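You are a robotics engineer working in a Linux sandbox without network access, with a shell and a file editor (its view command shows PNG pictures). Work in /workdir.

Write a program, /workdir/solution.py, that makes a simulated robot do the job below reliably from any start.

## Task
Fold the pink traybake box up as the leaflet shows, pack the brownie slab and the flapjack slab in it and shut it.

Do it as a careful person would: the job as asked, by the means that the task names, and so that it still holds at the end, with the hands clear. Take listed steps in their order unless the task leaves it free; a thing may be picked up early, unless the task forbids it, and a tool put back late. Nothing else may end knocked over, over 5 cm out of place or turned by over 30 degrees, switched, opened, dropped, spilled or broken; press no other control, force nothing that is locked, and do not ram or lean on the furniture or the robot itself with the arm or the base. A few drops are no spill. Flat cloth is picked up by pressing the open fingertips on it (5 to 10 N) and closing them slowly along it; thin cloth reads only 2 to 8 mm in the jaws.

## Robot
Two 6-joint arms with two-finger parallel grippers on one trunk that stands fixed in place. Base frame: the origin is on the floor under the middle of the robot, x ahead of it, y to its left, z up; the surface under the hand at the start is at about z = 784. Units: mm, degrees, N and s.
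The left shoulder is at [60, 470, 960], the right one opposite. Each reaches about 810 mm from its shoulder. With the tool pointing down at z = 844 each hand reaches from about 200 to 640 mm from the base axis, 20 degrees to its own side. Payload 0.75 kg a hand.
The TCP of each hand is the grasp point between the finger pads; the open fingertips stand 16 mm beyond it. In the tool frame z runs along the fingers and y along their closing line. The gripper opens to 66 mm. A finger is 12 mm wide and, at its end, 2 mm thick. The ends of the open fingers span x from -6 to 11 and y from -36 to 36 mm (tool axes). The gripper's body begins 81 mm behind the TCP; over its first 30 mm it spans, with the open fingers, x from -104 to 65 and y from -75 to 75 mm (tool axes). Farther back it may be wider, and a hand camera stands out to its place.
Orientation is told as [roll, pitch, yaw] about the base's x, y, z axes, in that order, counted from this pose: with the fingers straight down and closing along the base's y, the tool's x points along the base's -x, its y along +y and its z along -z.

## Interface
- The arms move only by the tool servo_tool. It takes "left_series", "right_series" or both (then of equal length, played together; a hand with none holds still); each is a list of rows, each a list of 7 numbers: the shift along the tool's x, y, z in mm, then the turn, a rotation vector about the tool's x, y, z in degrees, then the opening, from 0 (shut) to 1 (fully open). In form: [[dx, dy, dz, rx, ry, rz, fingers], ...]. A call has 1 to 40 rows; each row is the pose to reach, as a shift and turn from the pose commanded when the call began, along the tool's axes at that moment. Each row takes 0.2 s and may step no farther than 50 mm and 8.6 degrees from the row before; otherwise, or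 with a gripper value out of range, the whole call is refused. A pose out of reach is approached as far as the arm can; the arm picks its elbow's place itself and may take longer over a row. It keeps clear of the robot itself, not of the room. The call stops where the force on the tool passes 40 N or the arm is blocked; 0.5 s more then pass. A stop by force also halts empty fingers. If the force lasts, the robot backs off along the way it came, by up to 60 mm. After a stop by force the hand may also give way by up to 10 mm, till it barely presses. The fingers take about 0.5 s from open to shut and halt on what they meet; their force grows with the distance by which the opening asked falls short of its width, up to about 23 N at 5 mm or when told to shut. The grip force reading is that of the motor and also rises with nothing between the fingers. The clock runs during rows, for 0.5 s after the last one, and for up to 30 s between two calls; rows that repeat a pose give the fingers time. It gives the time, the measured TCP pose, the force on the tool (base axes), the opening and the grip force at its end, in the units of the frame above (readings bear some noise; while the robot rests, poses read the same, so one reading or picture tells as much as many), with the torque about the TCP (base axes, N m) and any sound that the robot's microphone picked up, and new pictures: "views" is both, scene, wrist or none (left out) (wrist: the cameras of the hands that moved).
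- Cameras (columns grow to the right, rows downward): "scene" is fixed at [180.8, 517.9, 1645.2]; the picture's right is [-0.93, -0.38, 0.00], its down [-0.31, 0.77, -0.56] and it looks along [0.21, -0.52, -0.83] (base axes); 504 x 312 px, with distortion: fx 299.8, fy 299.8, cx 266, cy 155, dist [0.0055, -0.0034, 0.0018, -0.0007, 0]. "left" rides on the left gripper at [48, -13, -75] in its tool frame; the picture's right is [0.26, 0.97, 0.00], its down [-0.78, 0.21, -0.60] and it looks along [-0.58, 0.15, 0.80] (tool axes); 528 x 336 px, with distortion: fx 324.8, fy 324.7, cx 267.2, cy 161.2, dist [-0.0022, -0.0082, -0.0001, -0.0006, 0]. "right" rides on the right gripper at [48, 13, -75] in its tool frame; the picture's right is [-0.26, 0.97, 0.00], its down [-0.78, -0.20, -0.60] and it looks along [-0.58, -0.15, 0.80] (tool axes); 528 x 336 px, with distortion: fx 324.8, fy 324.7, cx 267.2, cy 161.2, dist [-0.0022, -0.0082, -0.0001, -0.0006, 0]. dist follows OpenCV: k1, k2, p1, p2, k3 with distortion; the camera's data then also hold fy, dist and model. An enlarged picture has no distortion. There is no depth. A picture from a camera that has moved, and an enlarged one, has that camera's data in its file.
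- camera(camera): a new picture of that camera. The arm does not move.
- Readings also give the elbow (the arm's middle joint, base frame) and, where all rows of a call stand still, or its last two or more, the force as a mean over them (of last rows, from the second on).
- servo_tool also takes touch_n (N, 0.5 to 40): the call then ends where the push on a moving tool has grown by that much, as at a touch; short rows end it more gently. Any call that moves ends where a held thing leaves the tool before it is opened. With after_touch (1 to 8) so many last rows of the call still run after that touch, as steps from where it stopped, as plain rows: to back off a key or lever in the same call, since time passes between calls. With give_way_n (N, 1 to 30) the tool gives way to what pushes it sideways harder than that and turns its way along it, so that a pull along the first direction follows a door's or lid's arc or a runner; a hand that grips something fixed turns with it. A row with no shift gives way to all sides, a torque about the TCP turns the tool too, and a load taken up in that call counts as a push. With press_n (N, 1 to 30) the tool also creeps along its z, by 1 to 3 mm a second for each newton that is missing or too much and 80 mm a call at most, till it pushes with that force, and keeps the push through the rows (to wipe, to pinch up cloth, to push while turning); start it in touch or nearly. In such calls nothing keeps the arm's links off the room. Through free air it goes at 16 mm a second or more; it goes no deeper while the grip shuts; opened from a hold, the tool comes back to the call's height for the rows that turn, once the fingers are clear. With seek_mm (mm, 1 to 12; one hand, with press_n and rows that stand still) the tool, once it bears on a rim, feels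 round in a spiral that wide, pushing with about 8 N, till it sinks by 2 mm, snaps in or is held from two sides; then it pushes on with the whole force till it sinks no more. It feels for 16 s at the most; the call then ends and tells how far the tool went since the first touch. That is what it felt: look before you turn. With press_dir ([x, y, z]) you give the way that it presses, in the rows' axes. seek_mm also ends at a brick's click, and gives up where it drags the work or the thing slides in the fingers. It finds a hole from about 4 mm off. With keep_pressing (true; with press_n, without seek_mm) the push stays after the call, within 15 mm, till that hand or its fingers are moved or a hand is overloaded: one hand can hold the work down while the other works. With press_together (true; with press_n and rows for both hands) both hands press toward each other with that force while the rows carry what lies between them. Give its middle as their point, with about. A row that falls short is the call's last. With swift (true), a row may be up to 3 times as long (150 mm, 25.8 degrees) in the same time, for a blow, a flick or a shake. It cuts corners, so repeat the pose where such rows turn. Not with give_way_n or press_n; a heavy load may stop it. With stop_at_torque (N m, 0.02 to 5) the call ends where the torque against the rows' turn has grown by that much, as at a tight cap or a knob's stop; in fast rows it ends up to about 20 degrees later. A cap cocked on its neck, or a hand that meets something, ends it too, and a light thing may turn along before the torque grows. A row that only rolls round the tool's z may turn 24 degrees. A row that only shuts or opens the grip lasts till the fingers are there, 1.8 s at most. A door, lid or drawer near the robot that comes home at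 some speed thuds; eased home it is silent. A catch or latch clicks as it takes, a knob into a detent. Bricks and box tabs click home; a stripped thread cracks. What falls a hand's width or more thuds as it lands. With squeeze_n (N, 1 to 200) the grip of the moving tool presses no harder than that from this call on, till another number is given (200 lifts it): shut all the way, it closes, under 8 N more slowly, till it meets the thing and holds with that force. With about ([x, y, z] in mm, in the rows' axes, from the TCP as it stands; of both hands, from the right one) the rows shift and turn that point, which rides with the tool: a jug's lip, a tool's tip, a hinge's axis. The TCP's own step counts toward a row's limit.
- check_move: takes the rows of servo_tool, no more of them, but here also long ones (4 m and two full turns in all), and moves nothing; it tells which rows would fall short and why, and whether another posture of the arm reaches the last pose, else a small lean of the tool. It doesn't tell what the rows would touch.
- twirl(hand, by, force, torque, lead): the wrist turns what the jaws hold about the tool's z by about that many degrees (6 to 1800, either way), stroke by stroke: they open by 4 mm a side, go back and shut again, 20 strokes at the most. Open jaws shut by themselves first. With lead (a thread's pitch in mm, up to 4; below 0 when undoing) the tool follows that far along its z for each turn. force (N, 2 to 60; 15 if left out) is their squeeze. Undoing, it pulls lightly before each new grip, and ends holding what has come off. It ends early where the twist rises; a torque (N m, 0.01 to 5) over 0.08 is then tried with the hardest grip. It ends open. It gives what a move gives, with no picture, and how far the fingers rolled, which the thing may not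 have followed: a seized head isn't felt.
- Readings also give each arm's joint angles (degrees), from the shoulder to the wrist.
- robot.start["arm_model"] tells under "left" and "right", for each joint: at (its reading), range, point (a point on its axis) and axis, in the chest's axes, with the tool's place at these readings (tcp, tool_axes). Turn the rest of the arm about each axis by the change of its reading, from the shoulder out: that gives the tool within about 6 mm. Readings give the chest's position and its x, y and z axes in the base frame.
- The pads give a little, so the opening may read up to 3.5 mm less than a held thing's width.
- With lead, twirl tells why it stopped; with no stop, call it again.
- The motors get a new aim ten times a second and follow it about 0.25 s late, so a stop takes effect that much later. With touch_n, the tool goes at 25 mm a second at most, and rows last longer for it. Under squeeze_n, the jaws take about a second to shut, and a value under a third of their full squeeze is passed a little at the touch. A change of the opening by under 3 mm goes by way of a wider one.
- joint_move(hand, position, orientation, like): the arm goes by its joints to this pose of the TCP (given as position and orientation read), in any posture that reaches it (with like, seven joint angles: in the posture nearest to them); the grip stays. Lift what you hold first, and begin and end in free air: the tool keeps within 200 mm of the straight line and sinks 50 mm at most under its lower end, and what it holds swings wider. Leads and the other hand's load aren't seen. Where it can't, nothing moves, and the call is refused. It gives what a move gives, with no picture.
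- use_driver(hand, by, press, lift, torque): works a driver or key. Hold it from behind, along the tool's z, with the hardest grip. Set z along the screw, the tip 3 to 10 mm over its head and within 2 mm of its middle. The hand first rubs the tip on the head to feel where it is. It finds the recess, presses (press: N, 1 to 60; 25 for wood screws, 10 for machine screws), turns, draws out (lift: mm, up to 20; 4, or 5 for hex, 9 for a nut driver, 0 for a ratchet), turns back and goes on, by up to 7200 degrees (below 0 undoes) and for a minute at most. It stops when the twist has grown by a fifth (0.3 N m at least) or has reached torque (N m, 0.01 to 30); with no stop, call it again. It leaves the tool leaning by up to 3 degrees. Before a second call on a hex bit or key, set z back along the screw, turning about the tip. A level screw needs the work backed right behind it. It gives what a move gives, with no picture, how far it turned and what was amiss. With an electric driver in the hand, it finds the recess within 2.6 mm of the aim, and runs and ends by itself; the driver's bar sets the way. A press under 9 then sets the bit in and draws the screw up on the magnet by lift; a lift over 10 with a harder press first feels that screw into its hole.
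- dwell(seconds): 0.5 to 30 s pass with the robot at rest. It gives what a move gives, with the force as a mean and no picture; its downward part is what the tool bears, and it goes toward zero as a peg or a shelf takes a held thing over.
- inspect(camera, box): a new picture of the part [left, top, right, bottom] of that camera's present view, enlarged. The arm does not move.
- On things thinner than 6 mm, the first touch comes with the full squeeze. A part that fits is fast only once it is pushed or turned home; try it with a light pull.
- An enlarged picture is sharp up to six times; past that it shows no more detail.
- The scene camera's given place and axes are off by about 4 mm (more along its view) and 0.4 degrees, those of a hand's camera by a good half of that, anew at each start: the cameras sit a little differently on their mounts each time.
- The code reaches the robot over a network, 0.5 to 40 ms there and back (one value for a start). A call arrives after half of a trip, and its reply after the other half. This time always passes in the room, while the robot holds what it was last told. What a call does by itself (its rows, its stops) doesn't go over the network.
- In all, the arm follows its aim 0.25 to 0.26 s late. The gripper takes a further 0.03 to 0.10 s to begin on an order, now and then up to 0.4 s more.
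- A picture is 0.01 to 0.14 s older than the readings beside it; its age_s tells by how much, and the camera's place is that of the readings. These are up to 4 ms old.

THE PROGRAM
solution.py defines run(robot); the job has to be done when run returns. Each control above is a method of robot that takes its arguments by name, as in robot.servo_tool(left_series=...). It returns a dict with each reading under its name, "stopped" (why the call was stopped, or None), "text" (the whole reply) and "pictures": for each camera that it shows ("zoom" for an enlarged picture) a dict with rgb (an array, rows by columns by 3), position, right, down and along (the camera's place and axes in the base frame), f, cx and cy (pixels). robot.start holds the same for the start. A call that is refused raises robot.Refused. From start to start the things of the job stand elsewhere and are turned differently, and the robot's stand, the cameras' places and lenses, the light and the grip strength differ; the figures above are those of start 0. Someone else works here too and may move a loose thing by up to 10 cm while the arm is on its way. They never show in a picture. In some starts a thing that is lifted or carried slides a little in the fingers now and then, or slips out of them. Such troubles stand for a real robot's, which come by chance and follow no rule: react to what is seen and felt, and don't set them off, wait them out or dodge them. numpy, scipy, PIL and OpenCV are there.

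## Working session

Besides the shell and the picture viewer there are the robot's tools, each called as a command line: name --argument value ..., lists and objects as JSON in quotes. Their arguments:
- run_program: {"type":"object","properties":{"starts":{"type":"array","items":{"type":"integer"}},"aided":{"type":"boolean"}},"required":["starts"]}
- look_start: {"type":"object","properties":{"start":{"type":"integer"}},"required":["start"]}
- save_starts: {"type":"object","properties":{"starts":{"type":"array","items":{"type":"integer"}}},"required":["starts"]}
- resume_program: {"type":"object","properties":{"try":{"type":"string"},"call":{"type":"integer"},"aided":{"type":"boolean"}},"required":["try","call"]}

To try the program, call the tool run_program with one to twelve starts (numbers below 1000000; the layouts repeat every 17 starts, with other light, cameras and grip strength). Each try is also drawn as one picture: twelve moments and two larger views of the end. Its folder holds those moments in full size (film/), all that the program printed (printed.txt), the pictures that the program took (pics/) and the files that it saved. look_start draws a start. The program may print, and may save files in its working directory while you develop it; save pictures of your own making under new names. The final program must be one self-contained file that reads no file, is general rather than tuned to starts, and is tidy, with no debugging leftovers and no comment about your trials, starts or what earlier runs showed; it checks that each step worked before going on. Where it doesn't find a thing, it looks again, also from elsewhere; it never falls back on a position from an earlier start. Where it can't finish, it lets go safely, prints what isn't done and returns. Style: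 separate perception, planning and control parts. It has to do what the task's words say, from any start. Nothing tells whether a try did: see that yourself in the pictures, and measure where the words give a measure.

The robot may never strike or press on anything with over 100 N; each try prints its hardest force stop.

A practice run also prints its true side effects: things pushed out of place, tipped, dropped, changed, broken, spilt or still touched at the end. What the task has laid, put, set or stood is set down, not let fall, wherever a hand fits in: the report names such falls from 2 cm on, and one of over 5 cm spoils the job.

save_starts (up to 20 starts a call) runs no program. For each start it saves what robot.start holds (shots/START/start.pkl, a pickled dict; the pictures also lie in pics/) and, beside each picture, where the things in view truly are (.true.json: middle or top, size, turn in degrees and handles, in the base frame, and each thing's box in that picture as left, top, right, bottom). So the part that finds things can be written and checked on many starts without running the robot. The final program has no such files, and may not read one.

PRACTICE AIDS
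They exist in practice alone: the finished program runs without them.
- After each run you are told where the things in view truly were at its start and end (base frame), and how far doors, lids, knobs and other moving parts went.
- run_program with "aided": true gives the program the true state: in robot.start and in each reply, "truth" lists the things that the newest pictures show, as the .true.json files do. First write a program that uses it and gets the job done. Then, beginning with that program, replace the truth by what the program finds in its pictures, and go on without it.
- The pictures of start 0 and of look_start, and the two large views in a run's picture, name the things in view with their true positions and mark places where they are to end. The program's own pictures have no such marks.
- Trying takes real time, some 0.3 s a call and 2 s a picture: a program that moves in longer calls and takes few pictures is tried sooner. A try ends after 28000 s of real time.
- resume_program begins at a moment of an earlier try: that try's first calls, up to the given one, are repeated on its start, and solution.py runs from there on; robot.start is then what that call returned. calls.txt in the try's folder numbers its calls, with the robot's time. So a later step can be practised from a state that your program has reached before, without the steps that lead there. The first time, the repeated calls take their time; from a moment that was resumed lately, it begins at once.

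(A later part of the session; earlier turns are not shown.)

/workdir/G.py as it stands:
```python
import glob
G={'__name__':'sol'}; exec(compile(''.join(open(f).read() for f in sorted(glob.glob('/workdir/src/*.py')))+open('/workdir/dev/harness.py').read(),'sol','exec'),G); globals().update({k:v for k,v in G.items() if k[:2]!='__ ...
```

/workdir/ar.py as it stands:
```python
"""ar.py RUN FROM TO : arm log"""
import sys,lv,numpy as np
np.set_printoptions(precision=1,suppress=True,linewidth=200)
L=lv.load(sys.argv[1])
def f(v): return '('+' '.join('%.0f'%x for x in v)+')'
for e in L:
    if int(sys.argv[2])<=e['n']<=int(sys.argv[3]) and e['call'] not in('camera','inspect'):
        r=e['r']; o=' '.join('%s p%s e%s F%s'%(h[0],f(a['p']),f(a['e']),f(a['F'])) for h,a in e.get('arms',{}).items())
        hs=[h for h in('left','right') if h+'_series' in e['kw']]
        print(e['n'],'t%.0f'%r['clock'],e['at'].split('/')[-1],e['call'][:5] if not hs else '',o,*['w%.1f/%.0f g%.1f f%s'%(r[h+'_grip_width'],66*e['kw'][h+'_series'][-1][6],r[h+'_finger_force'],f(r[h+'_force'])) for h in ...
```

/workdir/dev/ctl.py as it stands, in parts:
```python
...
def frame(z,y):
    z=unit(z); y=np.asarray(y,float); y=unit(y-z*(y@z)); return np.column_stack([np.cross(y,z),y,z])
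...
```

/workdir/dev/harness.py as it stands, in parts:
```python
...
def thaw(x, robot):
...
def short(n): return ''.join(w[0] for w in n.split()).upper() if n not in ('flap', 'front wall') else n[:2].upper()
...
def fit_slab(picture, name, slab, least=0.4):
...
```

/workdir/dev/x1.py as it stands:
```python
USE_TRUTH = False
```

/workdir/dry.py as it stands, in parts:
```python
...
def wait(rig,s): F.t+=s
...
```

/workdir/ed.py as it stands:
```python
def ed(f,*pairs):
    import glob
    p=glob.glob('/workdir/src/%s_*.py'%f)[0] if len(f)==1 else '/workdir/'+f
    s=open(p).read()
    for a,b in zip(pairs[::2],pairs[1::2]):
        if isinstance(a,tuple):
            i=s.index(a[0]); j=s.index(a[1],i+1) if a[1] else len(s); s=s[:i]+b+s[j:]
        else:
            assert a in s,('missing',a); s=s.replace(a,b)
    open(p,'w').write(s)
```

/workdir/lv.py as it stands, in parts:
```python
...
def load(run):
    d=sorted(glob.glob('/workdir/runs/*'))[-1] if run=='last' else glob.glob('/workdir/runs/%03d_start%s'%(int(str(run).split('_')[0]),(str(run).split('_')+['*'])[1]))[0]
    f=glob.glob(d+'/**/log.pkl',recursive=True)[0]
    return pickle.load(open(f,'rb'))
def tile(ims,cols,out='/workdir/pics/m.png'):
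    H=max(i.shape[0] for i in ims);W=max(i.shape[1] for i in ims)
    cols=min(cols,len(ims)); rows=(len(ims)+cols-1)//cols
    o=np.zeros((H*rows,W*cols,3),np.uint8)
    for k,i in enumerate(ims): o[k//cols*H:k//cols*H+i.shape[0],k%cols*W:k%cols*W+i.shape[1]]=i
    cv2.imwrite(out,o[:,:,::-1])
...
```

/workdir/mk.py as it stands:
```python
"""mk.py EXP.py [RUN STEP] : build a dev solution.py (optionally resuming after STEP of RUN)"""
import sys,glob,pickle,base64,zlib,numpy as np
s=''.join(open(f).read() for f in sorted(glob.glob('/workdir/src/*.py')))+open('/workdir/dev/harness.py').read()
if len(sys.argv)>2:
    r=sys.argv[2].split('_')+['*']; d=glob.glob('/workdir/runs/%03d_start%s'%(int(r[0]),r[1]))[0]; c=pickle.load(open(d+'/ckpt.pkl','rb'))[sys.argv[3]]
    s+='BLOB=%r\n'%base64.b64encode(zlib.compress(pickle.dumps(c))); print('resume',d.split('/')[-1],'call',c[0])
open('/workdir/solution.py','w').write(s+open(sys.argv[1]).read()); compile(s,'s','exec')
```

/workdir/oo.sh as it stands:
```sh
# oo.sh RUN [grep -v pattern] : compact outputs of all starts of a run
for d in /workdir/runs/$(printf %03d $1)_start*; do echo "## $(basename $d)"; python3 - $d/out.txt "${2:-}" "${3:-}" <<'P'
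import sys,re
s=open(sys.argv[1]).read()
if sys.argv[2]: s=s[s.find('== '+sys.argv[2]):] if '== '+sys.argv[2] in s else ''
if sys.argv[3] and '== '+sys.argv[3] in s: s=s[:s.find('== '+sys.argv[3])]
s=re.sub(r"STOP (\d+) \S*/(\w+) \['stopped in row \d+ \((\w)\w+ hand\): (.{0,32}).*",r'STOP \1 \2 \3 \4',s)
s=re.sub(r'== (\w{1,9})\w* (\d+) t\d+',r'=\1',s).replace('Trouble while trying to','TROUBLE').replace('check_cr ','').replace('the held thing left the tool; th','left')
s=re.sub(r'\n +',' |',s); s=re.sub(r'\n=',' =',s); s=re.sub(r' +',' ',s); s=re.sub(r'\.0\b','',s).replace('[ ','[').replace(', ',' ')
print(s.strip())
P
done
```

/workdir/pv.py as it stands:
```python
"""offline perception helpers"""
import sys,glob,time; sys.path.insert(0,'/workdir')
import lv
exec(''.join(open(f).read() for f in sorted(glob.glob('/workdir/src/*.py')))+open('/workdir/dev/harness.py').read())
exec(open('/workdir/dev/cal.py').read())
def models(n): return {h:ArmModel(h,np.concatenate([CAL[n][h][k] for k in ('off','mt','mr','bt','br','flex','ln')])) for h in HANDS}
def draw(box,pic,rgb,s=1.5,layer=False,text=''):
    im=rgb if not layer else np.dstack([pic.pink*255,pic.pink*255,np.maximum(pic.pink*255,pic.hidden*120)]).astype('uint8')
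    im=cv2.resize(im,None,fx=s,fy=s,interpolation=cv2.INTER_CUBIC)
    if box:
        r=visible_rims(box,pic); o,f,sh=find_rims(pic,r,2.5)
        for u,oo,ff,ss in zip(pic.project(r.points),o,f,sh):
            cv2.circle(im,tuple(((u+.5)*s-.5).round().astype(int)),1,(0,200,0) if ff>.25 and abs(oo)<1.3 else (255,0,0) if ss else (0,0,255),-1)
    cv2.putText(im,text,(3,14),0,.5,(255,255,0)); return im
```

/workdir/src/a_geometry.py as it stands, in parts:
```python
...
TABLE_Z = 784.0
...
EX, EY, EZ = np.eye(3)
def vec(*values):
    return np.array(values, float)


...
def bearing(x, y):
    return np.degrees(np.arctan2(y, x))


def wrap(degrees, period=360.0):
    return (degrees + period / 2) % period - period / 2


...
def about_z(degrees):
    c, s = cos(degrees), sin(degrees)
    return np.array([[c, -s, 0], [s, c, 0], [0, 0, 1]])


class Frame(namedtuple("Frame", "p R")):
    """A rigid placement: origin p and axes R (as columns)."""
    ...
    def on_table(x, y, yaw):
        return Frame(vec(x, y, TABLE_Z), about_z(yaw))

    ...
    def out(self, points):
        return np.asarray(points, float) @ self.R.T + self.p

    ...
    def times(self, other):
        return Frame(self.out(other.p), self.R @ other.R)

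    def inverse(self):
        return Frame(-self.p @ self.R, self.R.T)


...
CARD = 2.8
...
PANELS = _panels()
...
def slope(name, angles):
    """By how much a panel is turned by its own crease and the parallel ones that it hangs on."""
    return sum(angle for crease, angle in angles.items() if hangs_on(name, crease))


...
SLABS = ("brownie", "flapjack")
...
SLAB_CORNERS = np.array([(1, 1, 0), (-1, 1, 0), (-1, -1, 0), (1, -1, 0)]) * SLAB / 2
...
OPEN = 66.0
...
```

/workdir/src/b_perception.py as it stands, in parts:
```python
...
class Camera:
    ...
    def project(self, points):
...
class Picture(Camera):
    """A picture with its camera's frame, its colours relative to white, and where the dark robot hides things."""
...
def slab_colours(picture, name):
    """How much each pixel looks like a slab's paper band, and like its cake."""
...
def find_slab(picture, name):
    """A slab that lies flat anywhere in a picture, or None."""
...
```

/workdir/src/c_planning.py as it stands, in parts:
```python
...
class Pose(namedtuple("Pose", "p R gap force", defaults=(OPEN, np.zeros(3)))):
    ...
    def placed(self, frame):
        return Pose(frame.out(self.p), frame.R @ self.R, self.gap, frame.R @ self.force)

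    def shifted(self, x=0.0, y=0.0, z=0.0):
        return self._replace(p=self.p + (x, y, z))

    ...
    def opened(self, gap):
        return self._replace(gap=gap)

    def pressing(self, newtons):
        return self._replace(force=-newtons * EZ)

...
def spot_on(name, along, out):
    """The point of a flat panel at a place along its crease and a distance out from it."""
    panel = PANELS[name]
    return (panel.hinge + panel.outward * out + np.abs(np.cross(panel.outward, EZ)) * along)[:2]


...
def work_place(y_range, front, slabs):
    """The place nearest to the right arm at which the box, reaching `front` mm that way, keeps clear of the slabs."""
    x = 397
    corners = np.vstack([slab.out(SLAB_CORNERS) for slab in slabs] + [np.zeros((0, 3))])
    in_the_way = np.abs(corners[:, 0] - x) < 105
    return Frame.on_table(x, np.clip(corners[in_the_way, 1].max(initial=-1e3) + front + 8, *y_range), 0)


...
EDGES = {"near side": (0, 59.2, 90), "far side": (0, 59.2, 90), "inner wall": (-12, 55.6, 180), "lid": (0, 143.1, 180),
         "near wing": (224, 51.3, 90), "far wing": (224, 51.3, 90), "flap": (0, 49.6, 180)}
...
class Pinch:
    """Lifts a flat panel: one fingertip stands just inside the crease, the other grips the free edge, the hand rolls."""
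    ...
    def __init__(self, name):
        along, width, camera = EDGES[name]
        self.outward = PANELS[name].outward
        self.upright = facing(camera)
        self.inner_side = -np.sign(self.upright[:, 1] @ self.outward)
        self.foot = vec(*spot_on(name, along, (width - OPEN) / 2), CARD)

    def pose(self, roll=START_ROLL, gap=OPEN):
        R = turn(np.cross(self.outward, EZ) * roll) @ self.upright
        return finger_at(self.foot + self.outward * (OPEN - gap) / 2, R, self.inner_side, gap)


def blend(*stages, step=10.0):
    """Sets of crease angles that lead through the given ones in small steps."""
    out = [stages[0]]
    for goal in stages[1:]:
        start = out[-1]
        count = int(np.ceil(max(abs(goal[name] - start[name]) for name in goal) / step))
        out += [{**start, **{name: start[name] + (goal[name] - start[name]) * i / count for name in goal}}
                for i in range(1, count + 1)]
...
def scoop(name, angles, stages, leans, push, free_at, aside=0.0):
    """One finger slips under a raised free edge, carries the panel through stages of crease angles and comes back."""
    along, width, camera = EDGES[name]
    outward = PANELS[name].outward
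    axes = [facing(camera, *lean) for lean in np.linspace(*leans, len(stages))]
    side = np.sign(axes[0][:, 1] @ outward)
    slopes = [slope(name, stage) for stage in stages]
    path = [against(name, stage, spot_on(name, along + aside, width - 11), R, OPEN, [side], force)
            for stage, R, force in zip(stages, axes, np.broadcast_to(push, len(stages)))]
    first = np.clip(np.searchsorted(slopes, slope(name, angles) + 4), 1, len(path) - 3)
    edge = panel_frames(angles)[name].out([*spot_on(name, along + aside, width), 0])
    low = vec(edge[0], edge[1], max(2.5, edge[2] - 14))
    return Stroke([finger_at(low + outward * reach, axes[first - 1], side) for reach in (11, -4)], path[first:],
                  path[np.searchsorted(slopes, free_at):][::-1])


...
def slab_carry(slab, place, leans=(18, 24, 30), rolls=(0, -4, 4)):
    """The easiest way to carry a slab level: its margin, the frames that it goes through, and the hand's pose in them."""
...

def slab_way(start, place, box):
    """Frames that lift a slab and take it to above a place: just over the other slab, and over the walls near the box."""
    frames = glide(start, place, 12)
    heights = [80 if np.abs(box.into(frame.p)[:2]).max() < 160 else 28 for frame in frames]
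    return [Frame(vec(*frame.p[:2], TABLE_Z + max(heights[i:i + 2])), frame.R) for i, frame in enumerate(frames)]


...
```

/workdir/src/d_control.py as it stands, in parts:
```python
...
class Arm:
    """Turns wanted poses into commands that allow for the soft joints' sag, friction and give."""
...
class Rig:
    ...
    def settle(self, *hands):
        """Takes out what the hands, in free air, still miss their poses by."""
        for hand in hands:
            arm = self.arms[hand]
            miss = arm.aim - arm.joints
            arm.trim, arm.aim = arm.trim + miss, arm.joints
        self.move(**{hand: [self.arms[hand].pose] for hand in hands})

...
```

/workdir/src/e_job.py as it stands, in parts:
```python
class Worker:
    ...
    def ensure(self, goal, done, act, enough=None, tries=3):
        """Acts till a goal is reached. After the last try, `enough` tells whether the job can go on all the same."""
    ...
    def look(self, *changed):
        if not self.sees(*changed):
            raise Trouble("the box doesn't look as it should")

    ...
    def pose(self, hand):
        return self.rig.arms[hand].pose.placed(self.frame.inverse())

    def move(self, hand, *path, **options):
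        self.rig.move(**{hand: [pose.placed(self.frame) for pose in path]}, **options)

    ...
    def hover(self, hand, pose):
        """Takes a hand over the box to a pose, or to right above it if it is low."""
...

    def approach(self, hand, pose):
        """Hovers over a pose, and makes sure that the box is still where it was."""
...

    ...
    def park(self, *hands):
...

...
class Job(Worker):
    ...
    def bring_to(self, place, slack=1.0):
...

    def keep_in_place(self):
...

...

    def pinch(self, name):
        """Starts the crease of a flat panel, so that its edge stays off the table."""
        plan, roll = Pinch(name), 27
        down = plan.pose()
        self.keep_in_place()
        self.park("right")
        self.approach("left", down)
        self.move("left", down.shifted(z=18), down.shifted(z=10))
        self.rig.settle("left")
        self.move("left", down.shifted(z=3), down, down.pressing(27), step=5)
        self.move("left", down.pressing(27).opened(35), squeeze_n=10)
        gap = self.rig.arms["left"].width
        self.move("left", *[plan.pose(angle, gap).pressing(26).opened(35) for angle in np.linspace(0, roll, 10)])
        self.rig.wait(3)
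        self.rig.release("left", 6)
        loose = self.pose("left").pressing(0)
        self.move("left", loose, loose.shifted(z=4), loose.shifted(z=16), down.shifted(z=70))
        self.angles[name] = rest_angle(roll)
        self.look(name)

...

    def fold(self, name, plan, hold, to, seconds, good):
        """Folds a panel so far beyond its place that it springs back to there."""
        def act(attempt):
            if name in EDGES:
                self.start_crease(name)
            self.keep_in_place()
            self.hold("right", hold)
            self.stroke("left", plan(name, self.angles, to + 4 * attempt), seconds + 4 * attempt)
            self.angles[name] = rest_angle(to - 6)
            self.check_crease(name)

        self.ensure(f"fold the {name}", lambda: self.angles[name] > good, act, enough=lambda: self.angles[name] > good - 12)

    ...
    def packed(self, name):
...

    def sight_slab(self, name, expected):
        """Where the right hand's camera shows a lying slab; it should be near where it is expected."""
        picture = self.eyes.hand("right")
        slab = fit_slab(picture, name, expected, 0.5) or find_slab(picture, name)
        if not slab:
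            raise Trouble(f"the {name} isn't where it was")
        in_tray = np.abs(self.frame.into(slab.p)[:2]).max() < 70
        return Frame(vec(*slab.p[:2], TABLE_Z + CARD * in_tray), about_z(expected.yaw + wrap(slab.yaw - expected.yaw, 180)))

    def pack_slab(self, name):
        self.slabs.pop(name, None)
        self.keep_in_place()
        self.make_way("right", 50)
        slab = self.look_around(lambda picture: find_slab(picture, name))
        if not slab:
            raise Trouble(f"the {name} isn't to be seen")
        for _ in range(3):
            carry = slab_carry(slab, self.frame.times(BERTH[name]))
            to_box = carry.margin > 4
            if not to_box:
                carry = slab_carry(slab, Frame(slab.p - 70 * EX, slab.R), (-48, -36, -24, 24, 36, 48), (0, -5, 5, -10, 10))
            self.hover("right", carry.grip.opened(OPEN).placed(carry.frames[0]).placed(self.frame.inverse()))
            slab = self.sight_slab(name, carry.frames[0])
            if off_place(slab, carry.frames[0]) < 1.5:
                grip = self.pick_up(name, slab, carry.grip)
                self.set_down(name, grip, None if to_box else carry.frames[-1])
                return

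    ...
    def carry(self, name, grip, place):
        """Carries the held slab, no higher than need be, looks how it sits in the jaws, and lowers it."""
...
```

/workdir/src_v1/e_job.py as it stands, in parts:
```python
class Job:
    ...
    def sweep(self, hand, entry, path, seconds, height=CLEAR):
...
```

View /workdir/pics/m.png

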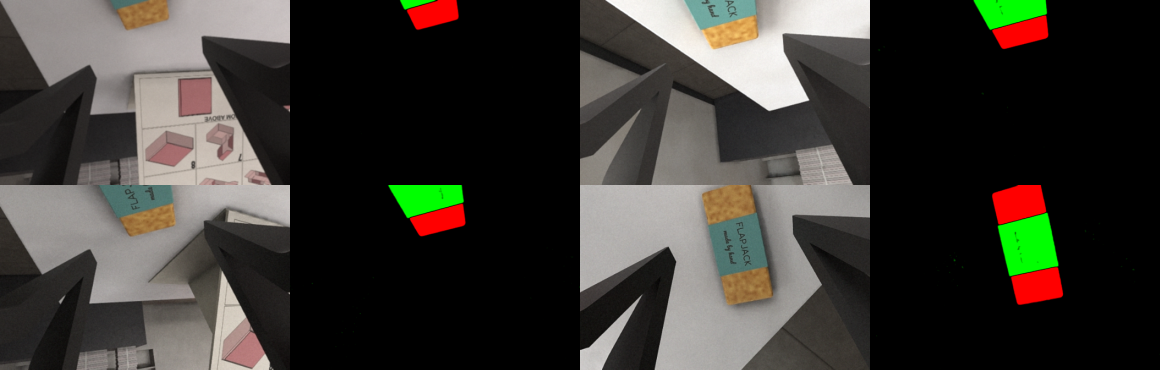

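```bash
cd /workdir && ./oo.sh 48 square_up pack | sed -e 's/stopped in row [0-9]* (left hand): the force on the tool passed its limit//; s/(the readings are from after the stop); the commanded pose is now the measured one//; s/the force on the tool passed its/F/g' | cut -c1-1100
```

```text
## 048_start18
=square_up |81 hold (425 186 -27.8) |90 drag (410 184 -8.7) |98 drag (404 184 -1.5) |cal 16+16/32 (403 184 -1.6) [1.3 0.6 -0. ] =start_cre |187 pinch (398 184 -1.6) NS=0 |201 pinch NS=12 |215 pinch FS=12 |STOP 223 pinch l F
TROUBLE lift the inner wall off the table:  at 40 N  |232 start_cr FS=12 |246 pinch IW=6 =fold_side |267 NS=89 NFE=-19 NBE=-19 |277 FS=89 FFE=-18 FBE=-18 =fold_ears |287 FS=77 FBE=87 |299 NS=84 NBE=86 |319 NS=78 NFE=85 |338 FS=74 FFE=88 =right_sid |355 right_si NS=90 FS=90 =raise_fro |370 raise_fr FR=50 IW=9 =lock_fron |375 drag (396 79 -1.8) FR=46 |SOUND 388 click click |392 roll_fro FR=90 WT=82 IW=97 NFE=90
## 048_start20
=square_up |74 hold (485 165 6.9) |83 drag (407 181 2) |cal 15+15/32 (407 182 2.1) [-3.5 -1.6 -0.2] =start_cre |172 pinch NS=11 |STOP 178 pinch l F
TROUBLE lift the far side off the table:  at 44 N  |188 start_cr FS=0 |STOP 196 pinch l F
TROUBLE lift the far side off the table:  at 42 N  |206 start_cr FS=0 |222 pinch FS=12 |STOP 230 pinch l F
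TROUBLE lift the inner wall off the table:  at 44 N  |239 start_cr FS=12 |253 pinch IW=7 =fold_side |274 NS=88 NFE=-13 NBE=-13 |284 FS=87 FFE=-13 FBE=-13 =fold_ears |294 FS=76 FBE=87 |306 NS=82 NBE=87 |326 NS=77 NFE=85 |345 FFE=88 =right_sid |362 right_si NS=88 FS=88 =raise_fro |377 raise_fr FR=50 IW=10 =lock_fron |381 drag (399 77 0.5) FR=46(+6~0) IW=9(-7~1) |SOUND 398 click click |402 roll_fro FR=90 WT=83 IW=97 NFE=90
## 048_start22
=square_up |76 hold (384 41 -20.3) |85 drag (395 175 -2.5) |cal 15+12/29 (396 175 -2.5) [2.7 -4.7 -0.5] =start_cre |169 pinch NS=1 |183 pinch NS=12 |197 pinch (389 175 -1.8) FS=10 |213 pinch IW=6 =fold_side |234 NS=87 NFE=-13 NBE=-13 |244 FS=88 FFE=-15 FBE=-15 =fold_ears |254 FS=77 FBE=86 |266 NS=83 NBE=86 |286 NS=77 NFE=85 |305 FFE=87 =right_sid |322 right_si NS=88 FS=89 =raise_fro |337 raise_fr FR=50 IW=9 =lock_fron |341 drag (397 88 -1.6) FR=46 |343 drag (397 72 -1.6) ERR[1.1 2.7 0.1] |STOP 352 roll_front r left |SOUND 357 click click |361 roll_fro FR=90 WT=82 IW=97 NFE=90
## 048_start24
=square_up |79 hold (375 93 -26.4) FR=-0 |84 hold WT=0 |88 drag (393 179 -3.9) |cal 15+16/32 (394 179 -3.9) [5.9 2.3 0.3] =start_cre |179 pinch NS=12 |193 pinch FS=11 |STOP 201 pinch l F
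TROUBLE lift the inner wall off the table:  at 42 N  |210 start_cr FS=11 |224 pinch IW=6 =fold_side |STOP 239 stroke l F
TROUBLE fold the near side:  at 40 N  |258 fold FS=11 |278 NS=92 NFE=-30 NBE=-30(+29~1) |288 FS=88 FFE=-14 FBE=-14 =fold_ears |298 FS=76 FBE=87 |310 NS=82 NBE=-30 |322 NBE=89 |342 NS=78 NFE=86 |361 FFE=88 =right_sid |378 right_si NS=92 FS=88 =raise_fro |393 raise_fr (387 180 -2.4) FR=50 IW=9 =lock_fron |397 drag (395 86 -1.7) FR=45(+5~3) |399 drag (396 71 -1.7) |SOUND 414 click click |420 roll_fro FR=90 WT=80 IW=99 NFE=90
## 048_start26
=square_up |77 hold (417 160 -16.6) |86 drag (395 185 -1.8) |cal 16+16/32 (397 186 -1.8) [-3. -0.5 0.4] =start_cre |173 pinch NS=13 |187 pinch FS=11 |STOP 195 pinch l F
TROUBLE lift the inner wall off the table:  at 41 N  |204 start_cr FS=11 |218 pinch IW=6 =fold_side |239 NS=88 NFE=-17 NBE=-18 |249 FS=88 FFE=-13 FBE=-13 =fold_ears |259 FS=76 FBE=86 |271 NS=83 NBE=86 |291 NS=78 NFE=84 |310 FS=72 FFE=88 =right_sid |327 right_si NS=89 FS=88 =raise_fro |342 raise_fr FR=50 IW=9 =lock_fron |346 drag (399 86 -0.2) ERR[0.9 2.5 0.1] FR=46 IW=8(+8~1) |348 drag (397 70 -0.4) ERR[0.9 3. 0.1] |SOUND 365 click click |369 roll_fro FR=90 WT=82 IW=97 NS=90 NFE=90
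## 048_start30
=square_up |71 hold (416 197 -1.5) |80 drag (394 216 -0.1) |cal 16+16/32 (396 216 0.2) [-7.1 2.3 0.4] =start_cre |166 pinch NS=12 |174 pinch l [96 3 10] err [-12 3 -7] w34 |180 pinch FS=6 |196 pinch IW=7 =fold_side |217 NS=89 NFE=-20 NBE=-20 |227 FS=87 FFE=-11 FBE=-11 =fold_ears |237 FS=77 FBE=86 |249 NS=84 NBE=86 |269 NS=79 NFE=84 |288 FS=73 FFE=88 =right_sid |305 right_si NS=90 FS=87 =raise_fro |309 hold (395 208 1.2) |320 raise_fr FR=50 IW=9 NS=87 =lock_fron |324 drag (397 126 0.6) FR=45 |STOP 333 roll_front r left |SOUND 338 click click |342 roll_fro FR=90 WT=82 IW=97 NS=90 NFE=90
## 048_start31
=square_up |78 hold (383 103 -12.5) |83 hold WT=0 |87 drag (395 181 -1.4) |cal 14+16/31 (395 182 -1.4) [0. -0.1 -0.1] =start_cre |STOP 166 pinch l F
TROUBLE lift the near side off the table:  at 42 N  |177 start_cr NS=12 |193 pinch FS=13 |209 pinch IW=6 =fold_side |230 NS=89 NFE=-18 NBE=-18 |240 FS=87 FFE=-13 FBE=-13 =fold_ears |250 FS=77 FBE=86 |262 NS=83 NBE=86 |282 NS=79 NFE=86 |301 FS=73 FFE=89 =right_sid |318 right_si NS=90 FS=88 =raise_fro |333 raise_fr FR=50 IW=8 =lock_fron |338 drag (395 79 -0.9) ERR[1. 2.6 0. ] FR=46 |SOUND 353 click click |359 roll_fro FR=90 WT=80 IW=100(-3~4) NFE=90
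## 048_start32
=square_up |80 hold (437 102 -7.6) |85 hold WT=0 |88 drag (394 180 -1.1) |cal 16+16/32 (395 180 -1) [-1.2 3.9 0.4] =start_cre |172 pinch NS=12 |186 pinch FS=11 |202 pinch IW=6 =fold_side |223 NS=91 NFE=-28 NBE=-28 |233 (389 180 -0.4) FS=87 FFE=-12 FBE=-12 =fold_ears |243 FS=77 FBE=87 |255 NS=84 NBE=87 |275 NS=78 NFE=85 |294 FS=72 FFE=88 =right_sid |311 right_si NS=92 FS=88 =raise_fro |326 raise_fr FR=50 IW=8 NS=88 =lock_fron |331 drag (397 91 0.1) FR=46 |333 drag (395 74 0.1) |STOP 342 roll_front r left |STOP 343 roll_front r left |SOUND 348 click click |352 roll_fro FR=90 WT=83 IW=96 NFE=90
```

```bash
cd /workdir && cat pn.py; python3 pn.py 48 | cut -c1-150 | awk 'NR<70'
```

```text
from pv import *
for run in sys.argv[1:]:
    L=sum((lv.load(r) for r in run.split('+')),[]); print(run)
    for i,e in enumerate(L):
        if 'cal' in e: M=thaw(e['cal'],None)['models']
        if 'look' in e: k=thaw(e['look'],None); box=k['true'] or k['got'] or box
        if e['at'].endswith('pinch') and e['kw'].get('squeeze_n',200)<100:
            k=next(thaw(x['look'],None) for x in L[i:] if 'look' in x); name=k['changed'][0]; aft=k['true'] or k['got']
            o=''
            for x in L[i-1:i+2]:
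                r=x['r']; a=Arm('left',r); a.model=M['left']; t=box.frame.inverse().times(a.tips)
                if not o: name=min(EDGES,key=lambda n:np.linalg.norm(Pinch(n).pose().p-t.p)); P=Pinch(name)
                y=t.R[:,1]*-P.inner_side; out=t.p+y*a.width/2; inn=t.p-y*a.width/2; h=PANELS[name].hinge
                o+=' | roll%5.1f in(%4.1f %3.1f) out(%4.1f %4.1f) w%.1f'%(bearing(y@P.outward,y[2]),(inn-h)@P.outward,inn[2],(out-h)@P.outward,out[2],a.width)
            print(e['n'],short(name),o,'%.0f->%.0f'%(box.angles[name],aft.angles[name]),'d%.0f'%(box.frame.into(aft.frame.p)@P.outward),'STOP' if any(x['r'].get('stopped') for x in L[i:i+5]) else '')
48
165 NS  | roll -2.8 in(-2.1 2.5) out(63.9 -0.7) w66.1 | roll -3.0 in(-1.2 2.4) out(58.2 -0.7) w59.5 | roll 25.8 in(-1.0 3.5) out(51.6 28.9) w58.4 0->1
215 FS  | roll -2.3 in(-2.5 3.5) out(62.3  0.9) w64.8 | roll -2.3 in(-0.7 3.7) out(60.1  1.2) w60.9 | roll 26.6 in(-2.1 3.8) out(49.8 29.8) w58.1 0->1
246 IW  | roll -2.6 in(-4.1 3.2) out(60.2  0.3) w64.4 | roll -2.6 in(-1.5 3.4) out(57.6  0.7) w59.1 | roll 26.3 in(-4.7 3.7) out(47.6 29.5) w58.4 0->7
478 NW  | roll -2.9 in(-8.2 2.8) out(57.9 -0.5) w66.1 | roll -3.1 in(-6.9 2.8) out(50.0 -0.3) w57.0 | roll 25.5 in(-6.7 3.6) out(42.9 27.2) w54.9 0->1
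501 FW  | roll -2.2 in(-7.3 3.4) out(58.2  0.9) w65.5 | roll -2.5 in(-4.9 3.4) out(53.2  0.9) w58.1 | roll 26.5 in(-5.1 3.9) out(42.8 27.7) w53.5 0->1
517 FL  | roll -2.4 in(-5.4 3.0) out(58.2  0.3) w63.7 | roll -2.4 in(-2.3 2.9) out(56.0  0.4) w58.4 | roll 26.4 in(-2.0 3.7) out(45.9 27.4) w53.5 0->1
```

```bash
cd /workdir && cat > pn.py <<'E'
from G import *
import lv
# per pinch: forces read after press/squeeze/roll, inner & outer tip places, result
for d in sorted(sum([glob.glob('runs/%03d_start%s'%(int(r.split('_')[0]),(r.split('_')+['*'])[1])) for r in sys.argv[1:]],[])):
    L=pickle.load(open(d+'/log.pkl','rb')); print(d[5:]); box=None
    C=pickle.load(open(d+'/ckpt.pkl','rb')); M={h:a.model for h,a in thaw(list(C.values())[-1][1],None).rig.arms.items()}
    for i,e in enumerate(L):
        if 'look' in e: k=thaw(e['look'],None); box=k['true'] or k['got'] or box
        if e['at'].endswith('pinch/settle'):
            k=next(thaw(x['look'],None) for x in L[i:] if 'look' in x); aft=k['true'] or k['got']; o=''
            for x in L[i+1:i+4]:
                if not x['at'].endswith('pinch'): break
                r=x['r']; a=Arm('left',r); a.model=M['left']; t=box.frame.inverse().times(a.tips)
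                if not o: name=min(EDGES,key=lambda n:np.linalg.norm(Pinch(n).pose().p-t.p)); P=Pinch(name)
                y=t.R[:,1]*-P.inner_side; out=t.p+y*a.width/2; inn=t.p-y*a.width/2; h=PANELS[name].hinge
                o+='|%.0f %.1f %.1f F%.0f'%(bearing(y@P.outward,y[2]),(inn-h)@P.outward,a.width,np.linalg.norm(r['left_force']))
            st=[j for j,x in enumerate(L[i:i+9]) if x['r'].get('stopped')]
            print(e['n'],short(name),o,'%.0f'%aft.angles[name],*['S%d.%s'%(j,re.search(r'\d+',L[i+j]['r']['stopped']).group()) for j in st])
E
python3 pn.py 48 | awk '/start/ || / S[0-9]/ || $NF<5 || /W /' | grep -v "IW.* [67]$"
```

```text
048_start18
178 NS |-3 -3.7 65.6 F32|-3 -3.1 64.4 F33|25 -0.7 34.5 F17 0
222 IW |-2 -3.3 63.8 F6 -0 S1.9
048_start20
177 FS |-2 -1.4 64.4 F5 0 S1.9
195 FS |-2 -2.4 64.4 F5 0 S1.9
229 IW |-2 -3.7 64.4 F5 -0 S1.9
476 NW |-3 -8.2 66.1 F26|-3 -6.9 57.0 F22|26 -6.7 54.9 F30 14 S5.1
499 FW |-2 -7.3 65.5 F27|-2 -4.9 58.1 F28|26 -5.1 53.5 F22 13
048_start22
160 NS |-3 -4.5 65.9 F22|-3 -3.9 65.3 F25|25 -0.5 34.9 F14 1
048_start24
200 IW |-2 -5.2 65.8 F5 -0 S1.9
048_start26
194 IW |-2 -6.0 66.1 F7 -0 S1.9
048_start30
048_start31
161 NS |-3 -3.5 65.9 F25|-3 -0.6 62.5 F29|26 -0.7 60.3 F35 12 S5.1
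433 NW |-3 -7.7 65.1 F30|-3 -4.8 62.2 F28|25 -2.3 35.1 F17 1
447 NW |-3 -7.2 65.1 F28|-3 -3.8 61.8 F34|25 -1.1 34.0 F19 1
461 NW |-3 -6.7 65.9 F6 1 S1.9
478 FW |-2 -7.3 65.9 F26|-2 -4.9 60.3 F31|26 -4.6 34.4 F26 1
492 FW |-2 -7.0 65.9 F27|-2 -5.3 61.4 F30|26 -4.0 34.8 F24 1
506 FW |-2 -7.6 65.9 F25|-3 -4.5 57.4 F27|27 -5.8 54.8 F23 14
538 NW |-3 -7.5 64.4 F26|-3 -5.5 57.7 F27|26 -5.1 55.5 F29 14
048_start32
```

```bash
cd /workdir && python3 ar.py 48_24 236 241 | cut -c1-120; python3 ar.py 48_24 270 273| cut -c1-120; python3 - <<'E'
import lv,numpy as np
for s in (18,20,22,26,30,31,32):
    L=lv.load('48_%d'%s); o={}
    for e in L:
        if e['call'] in('servo_tool','dwell') and 'pinch' not in e['at']:
            for h in('left','right'):
                F=np.linalg.norm(e['r'][h+'_force']); k=e['tag'][:10]+'.'+e['at'].split('/')[-1][:5]+'.'+h[0]
                if F>24 and h+'_series' in e['kw']: o[k]=max(o.get(k,0),round(F))
    print(s,' '.join('%s=%d'%kv for kv in o.items()))
E
```

```text
236 t408 hover  l p(-120 55 77) e(-0 0 0) F(0 0 0) w66.0/66 g0.1 f(0 -1 0)  
237 t410 stroke  l p(-119 55 26) e(1 -0 2) F(0 0 0) w66.0/66 g0.1 f(-0 -0 2)  
238 t411 settle  l p(-120 54 23) e(-0 -1 -1) F(0 0 0) w66.0/66 g0.1 f(0 -0 0)  
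239 t413 stroke   w65.5/66 g0.0 f(0 0 4)  stopped in row 8 (left hand): the force on the tool passed i
240 t414 back_off   w65.8/66 g0.0 f(-1 1 2)  
241 t415 back_off   w65.8/66 g0.0 f(-1 0 2) 200 
270 t457 stroke  l p(-120 56 24) e(-1 1 1) F(0 0 0) w66.0/66 g0.0 f(-1 1 0)  
271 t458 settle  l p(-119 54 24) e(1 -1 0) F(0 0 0) w66.0/66 g0.1 f(0 0 0)  
272 t462 stroke  l p(-98 52 30) e(-2 -3 -1) F(2 0 3) w66.0/66 g0.0 f(-5 2 -1)  
273 t466 stroke  l p(-7 51 40) e(0 -3 5) F(5 0 -11) w65.8/66 g0.0 f(-7 2 18)  
18 
20 
22 
26 
30 
31 
32 
```

```bash
cd /workdir && python3 - <<'E'
from ed import ed
ed('e',('    def pinch(self, name):','    def fold(self, name, plan'),'''    def pinch(self, name, attempt):
        """Starts the crease of a flat panel, so that its edge stays off the table."""
        plan, press = Pinch(name), (22, 19, 24)[attempt]
        down = plan.pose()
        self.keep_in_place()
        self.park("right")
        self.approach("left", down)
        self.move("left", down.shifted(z=18), down.shifted(z=10))
        self.rig.settle("left")
        self.move("left", down.shifted(z=3), down, *[down.pressing(press * t) for t in (0.5, 0.7, 0.85, 1)], step=5)
        self.move("left", *[pose.pressing(press) for pose in plan.closing()], squeeze_n=9)
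        self.move("left", *[pose.pressing(press) for pose in plan.rolling(self.rig.arms["left"].width)])
        self.rig.wait(3)
        loose = self.pose("left").opened(min(self.rig.arms["left"].width + 6, OPEN))
        self.move("left", loose.pressing(press - 6), loose.pressing(0))
        self.move("left", *[loose.pressing(0).shifted(z=z) for z in (4, 16)], down.shifted(z=70), squeeze_n=200)
        self.angles[name] = 11.0
        self.look(name)

    def start_crease(self, name):
        self.ensure(f"lift the {name} off the table", lambda: slope(name, self.angles) > 4.5,
                    lambda attempt: self.pinch(name, attempt), enough=lambda: True)

''',
'''            self.hover("right", carry.grip.opened(OPEN).placed(carry.frames[0]).placed(self.frame.inverse()))
''','''            self.hover("right", sighting(carry.grip).placed(carry.frames[0]).placed(self.frame.inverse()))
''','fit_slab(picture, name, expected, 0.5)','fit_slab(picture, name, expected, 0.45)')
ed('c','''        self.foot = vec(*spot_on(name, along, (width - OPEN) / 2), CARD)
''','''        self.foot = vec(*spot_on(name, along, (width - OPEN) / 2), CARD)
        self.end_roll = 32 if name == "inner wall" else 27
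''','''R, self.inner_side, gap)

''','''R, self.inner_side, gap)

    def closing(self):
        """A slow roll takes the load off the outer fingertip, so that it slides up to the edge before it lifts."""
        return [self.pose(roll).opened(35) for roll in np.r_[[self.START_ROLL] * 3, np.linspace(self.START_ROLL, 0, 10)]]

    def rolling(self, gap):
        return [self.pose(roll, gap).opened(35) for roll in np.linspace(2, self.end_roll, 10)]

''','max(2.5, edge[2] - 14)','max(2.5, 0.42 * edge[2], edge[2] - 14)',
'''def slab_way(start''','''def sighting(grip):
    """The pose over a slab from which the hand's camera has it in view."""
    ray = grip.R @ (-0.2, 0, 1)
    return grip.opened(OPEN).shifted(z=26).shifted(*(55 * ray / ray[2]))


def slab_way(start''')
E
cat > se.py <<'E'
"""se.py: offline slab fits"""
from G import *
S=pickle.load(open('slabs.pkl','rb')); bad=0
GA={}
for e in S:
    r=e['run']
    if r not in GA: GA[r]=thaw(list(pickle.load(open('runs/%s_start%s/ckpt.pkl'%tuple(r.split('_')),'rb')).values())[-1][1],None).gauge
    s=thaw(e['s'],None); t=e['truth'].get(s['name']+' slab')
    if not t or s['name']+' slab' not in e['seen']: continue
    g=GA[r].times(Frame(np.array(t['centre'])-9*EZ,about_z(t['yaw']-90))); p=Picture(e['data'],s['frame'],(1,1))
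    px=p.project(g.out(SLAB_CORNERS+18*EZ)); inside=np.all((px>0)&(px<p.size),1).sum()
    f=find_slab(p,s['name']) if e['at'] in('pack_slab','survey') else fit_slab(p,s['name'],s['slab'],0.3 if e['at'] in('carry','set_down') else 0.45)
    err=f and np.r_[(f.p-g.p)[:2],wrap(f.yaw-g.yaw,180)]
    if f is None or np.abs(err).max()>5: print(r,e['n'],e['at'][:6],s['name'][0],'scene' if p.frame.p[2]>1300 else 'hand',inside,'none' if f is None else err,end='; ')
E
OMP_NUM_THREADS=1 python3 se.py | cut -c1-3500
```

```text
045_17 68 survey b scene 4 none; 045_17 344 pack_s b scene 4 none; 045_17 363 pack_s b scene 4 none; 045_17 382 pack_s b scene 4 none; 045_17 404 pack_s b scene 4 none; 045_17 426 pack_s b scene 4 none; 045_17 442 pack_s b scene 4 none; 045_19 71 survey f scene 4 none; 045_19 355 pack_s b scene 4 none; 045_19 377 pack_s b scene 4 none; 045_19 381 sight_ b hand 2 [-1.1  5.3 -0.7]; 045_19 384 sight_ b hand 2 [-0.6  5.4 -1.3]; 045_19 400 pack_s b scene 4 none; 045_19 419 pack_s b scene 4 none; 045_19 441 pack_s b scene 4 none; 045_19 460 pack_s b scene 4 none; 045_19 462 pack_s b hand 4 [0.4 5.3 1.8]; 045_21 71 survey b scene 4 none; 045_21 366 pack_s b scene 4 none; 045_21 385 pack_s b scene 4 none; 045_21 407 pack_s b scene 4 none; 045_21 414 sight_ b hand 2 none; 045_21 423 pack_s b scene 4 none; 045_21 442 pack_s b scene 4 none; 045_21 461 pack_s b scene 4 none; 045_29 64 survey f scene 4 [-2.9  6.1  0.5]; 045_29 386 pack_s b scene 4 [ 1.5 -0.3 -5.7]; 045_29 407 pack_s b scene 4 none; 045_29 409 pack_s b hand 4 none; 045_29 410 pack_s b scene 4 none; 045_29 412 pack_s b hand 0 none; 045_29 413 pack_s b scene 4 none; 045_29 415 pack_s b hand 0 none; 045_29 416 pack_s b scene 4 none; 045_29 435 pack_s b scene 4 none; 045_29 437 pack_s b hand 4 none; 045_29 438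 pack_s b scene 4 none; 045_29 440 pack_s b hand 1 none; 045_29 441 pack_s b scene 4 none; 045_29 443 pack_s b hand 1 none; 045_29 444 pack_s b scene 4 none; 045_29 466 pack_s b scene 4 [  3.3 -16.8 -15.8]; 045_29 471 sight_ b hand 2 none; 045_29 480 pack_s b scene 4 [  3.9 -17.4 -14.6]; 045_29 485 sight_ b hand 2 none; 045_29 494 pack_s b scene 4 none; 045_29 496 pack_s b hand 4 none; 045_29 497 pack_s b scene 4 none; 045_29 499 pack_s b hand 1 none; 045_29 500 pack_s b scene 4 none; 045_29 502 pack_s b hand 1 none; 045_29 503 pack_s b scene 4 [  3.9 -17.4 -14.6]; 045_29 508 sight_ b hand 2 none; 045_33 68 survey f scene 4 [-3.1  6.5  0.2]; 045_33 392 pack_s b scene 4 none; 045_33 416 pack_s b scene 4 none; 045_33 440 pack_s b scene 4 none; 045_33 464 pack_s b scene 4 none; 048_18 396 pack_s b scene 4 none; 048_18 428 sight_ f hand 2 none; 048_18 443 sight_ f hand 2 none; 048_18 458 sight_ f hand 2 none; 048_18 473 sight_ f hand 2 none; 048_18 488 sight_ f hand 2 none; 048_18 503 sight_ f hand 2 none; 048_20 70 survey b scene 4 none; 048_22 366 pack_s b scene 4 none; 048_22 394 pack_s f scene 4 none; 048_22 401 sight_ f hand 2 none; 048_22 417 sight_ f hand 2 none; 048_22 432 sight_ f hand 2 none; 048_22 447 sight_ f hand 2 none; 048_22 462 sight_ f hand 2 none; 048_22 477 sight_ f hand 2 none; 048_24 75 survey f scene 4 [-0.4  7.3  0.1]; 048_24 450 pack_s f scene 4 none; 048_26 404 sight_ f hand 2 none; 048_26 421 sight_ f hand 2 none; 048_26 438 sight_ f hand 2 none; 048_26 455 sight_ f hand 2 none; 048_26 472 sight_ f hand 2 none; 048_26 489 sight_ f hand 2 none; 048_30 347 pack_s b scene 4 none; 048_30 381 sight_ f hand 2 none; 048_30 398 sight_ f hand 2 none; 048_30 415 sight_ f hand 2 none; 048_30 432 sight_ f hand 2 none; 048_30 449 sight_ f hand 2 none; 048_30 466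 sight_ f hand 2 none; 048_32 76 survey f scene 4 none; 048_32 357 pack_s b scene 4 none; 048_32 375 carry b hand 2 [5.4 4.3 0.6]; 048_32 386 pack_s f scene 4 none; 048_32 406 pack_s f scene 4 none; 048_32 424 pack_s f scene 4 none; 048_32 442 pack_s f scene 4 none; 048_32 460 pack_s f scene 4 none; 048_32 478 pack_s f scene 4 none; 
```

```bash
cd /workdir && cat > sv.py <<'E'
"""sv.py RUN:N ... : show slab pictures with the colour layers and the true outline"""
from G import *
import lv
S=pickle.load(open('slabs.pkl','rb')); ims=[]
for a in sys.argv[1:]:
    r,n=a.split(':'); r=r.rjust(len(r.split('_')[1])+4,'0')
    e=[e for e in S if e['run']==r and e['n']==int(n)][0]; s=thaw(e['s'],None); p=Picture(e['data'],s['frame'],(1,1))
    b,c=slab_colours(p,s['name']); t=e['truth'].get(s['name']+' slab'); m=(255*np.dstack([c,b,0*c])).astype('uint8'); rgb=e['data']['rgb']
    g=Frame(np.array(t['centre'])-9*EZ,about_z(t['yaw']-90)) if t else s['slab']
    cv2.polylines(m,[p.project(g.out(SLAB_CORNERS+18*EZ)).astype('int32')],True,(255,255,255),1)
    if p.frame.p[2]>1300:
        x,y=np.clip(p.project(g.p)-(110,70),0,p.size-(220,140)).astype(int); rgb,m=rgb[y:y+140,x:x+220],m[y:y+140,x:x+220]
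    ims+=[cv2.resize(x,(264,168),interpolation=cv2.INTER_AREA) for x in (rgb,m)]
lv.tile(ims,4)
E
python3 sv.py 45_29:409 45_29:466 45_21:414 48_32:386 48_22:366 48_20:70
```

```text
(no output)
```

View /workdir/pics/m.png

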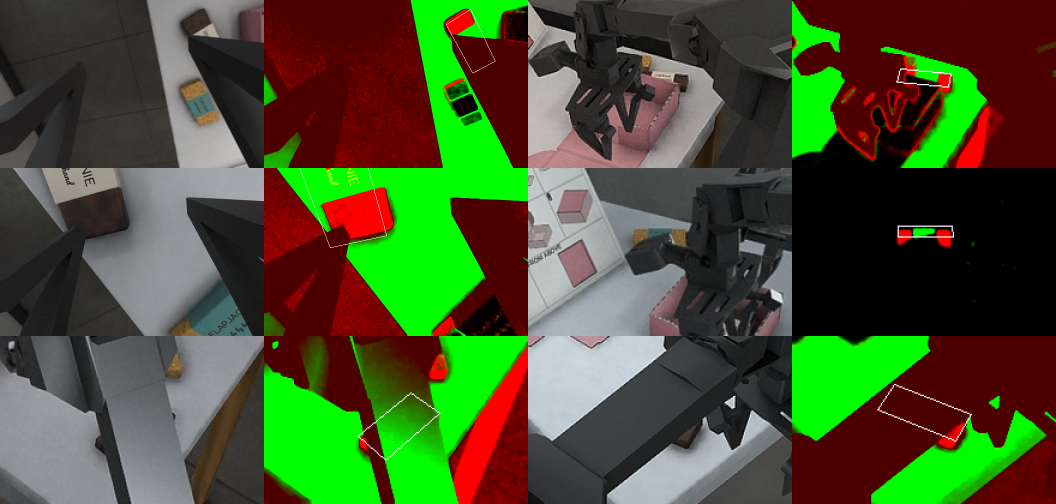

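```bash
cd /workdir && python3 - <<'E'
from ed import ed
ed('e','((300, -170), (440, -170), (440, -30), (300, -30), (300, -300), (300, 110))','product((300, 440), (-170, -40, -300, 90))')
E
python3 mk.py dev/x1.py && for n in 1 13 16; do python3 dry.py $n pack | grep -v leaflet | tr '\n' ' '; echo; done; python3 dry.py 3 survey square_up start_creases fold_sides| grep -v "leaflet\|hands"
```

```text
== survey 0 t0 == skip 0 t82 == pack 0 t82    pack_slab/set_down/rise r:NS=-1    pack_slab/set_down/carry r:FR=2 r:WT=2    pack_slab/set_down/rise r:FR=2 r:WT=2 r:FS=-2 == end 0 t129 
== survey 0 t0 == skip 0 t83 == pack 0 t83    pack_slab/set_down/rise r:NS=-3    pack_slab/set_down/carry r.platform=13    set_down/carry/settle r.platform=13    pack_slab/set_down/carry r.platform=1    pack_slab/set_down/rise r.platform=-1    pack_slab/set_down/carry r.platform=-16    set_down/carry/settle r.platform=-16    pack_slab/set_down/carry r.platform=-19    set_down/carry/settle r.platform=-19    pack_slab/set_down/carry r.platform=-28    pack_slab/set_down/rise r.platform=-32 EXC Failure("couldn't pack the flapjack") [('pack', 1708), ('ensure', 1356)] 
== survey 0 t0 == skip 0 t79 == pack 0 t79    pack_slab/set_down/rise r:NS=-1    pack_slab/set_down/rise r:FS=-2 == end 0 t141 
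== survey 0 t0
== square_up 0 t81
== start_creases 0 t180
== fold_sides 0 t246
   fold_sides/fold/stroke l.platform=12
== end 0 t442
```

```bash
cd /workdir && python3 - <<'E'
from ed import ed
ed('e','''        for name in SLABS:
            self.ensure(f"pack''','''        for name, farthest in zip(SLABS, (115, 85)):
            waiting = [slab for other, slab in self.slabs.items() if not self.packed(other)]
            self.place = work_place((70, farthest), 104, waiting)
            self.ensure(f"pack''','''        self.slabs.pop(name, None)
        self.keep_in_place()
''','''        self.slabs.pop(name, None)
        self.bring_to(self.place, 1.4)
''','''slab_carry(slab, Frame(slab.p - 70 * EX, slab.R), (-48, -36, -24, 24, 36, 48), (0, -5, 5, -10, 10))''','slab_fetch(slab)')
ed('c','''def sighting(grip):''','''def slab_fetch(slab):
    """The way to bring a slab nearer that is hard to reach."""
    way = vec(440, -170, TABLE_Z) - slab.p
    nearer = Frame.on_table(*(slab.p + way * min(1, 70 / np.linalg.norm(way)))[:2], slab.yaw)
    return slab_carry(slab, nearer, (-48, -36, -24, 0, 24, 36, 48), (0, -5, 5, -10, 10))


def sighting(grip):''')
E
python3 mk.py dev/x1.py && for n in 0 1 2 3 4 5 6 7 8 9 10 11 12 13 14 15 16; do echo -n "$n: "; python3 dry.py $n pack | grep -v "leaflet\|rise\|survey\|skip\|== pack" | tr -s ' \n' ' '; echo; done
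```

```text
0: == end 0 t121 
1:  pack_slab/set_down/carry r:FR=2 r:WT=2 == end 0 t129 
2:  pack_slab/set_down/carry r:FR=2 r:WT=2 == end 0 t127 
3: == end 0 t127 
4: == end 0 t121 
5:  pack_slab/set_down/carry r:FR=2 r:WT=2 == end 0 t134 
6:  pack_slab/set_down/carry r:FR=2 r:WT=2 == end 0 t134 
7:  pack_slab/set_down/carry r:FR=2 r:WT=2 == end 0 t132 
8:  pack_slab/set_down/carry r:FR=2 r:WT=2 == end 0 t133 
9:  pack_slab/set_down/carry r:FR=2 r:WT=2 == end 0 t130 
10:  pack_slab/set_down/carry r:FR=2 r:WT=2 == end 0 t136 
11: == end 0 t125 
12:  pack/pack_slab/pick_up r:FR=-3 r:WT=-3 r:IW=2 pack_slab/set_down/carry r:FR=2 r:WT=2 == end 0 t127 
13:  bring_to/drag/grip_wall r:NFE=0 pack_slab/set_down/carry r:FR=2 r:WT=2 == end 0 t142 
14: == end 0 t144 
15:  pack_slab/set_down/carry r:FR=2 r:WT=2 == end 0 t127 
16: == end 0 t141 
```

```bash
cd /workdir && python3 - <<'E'
from ed import ed
ed('e',', 104, ',', 112, ')
E
python3 mk.py dev/x1.py
```

```text
(no output)
```

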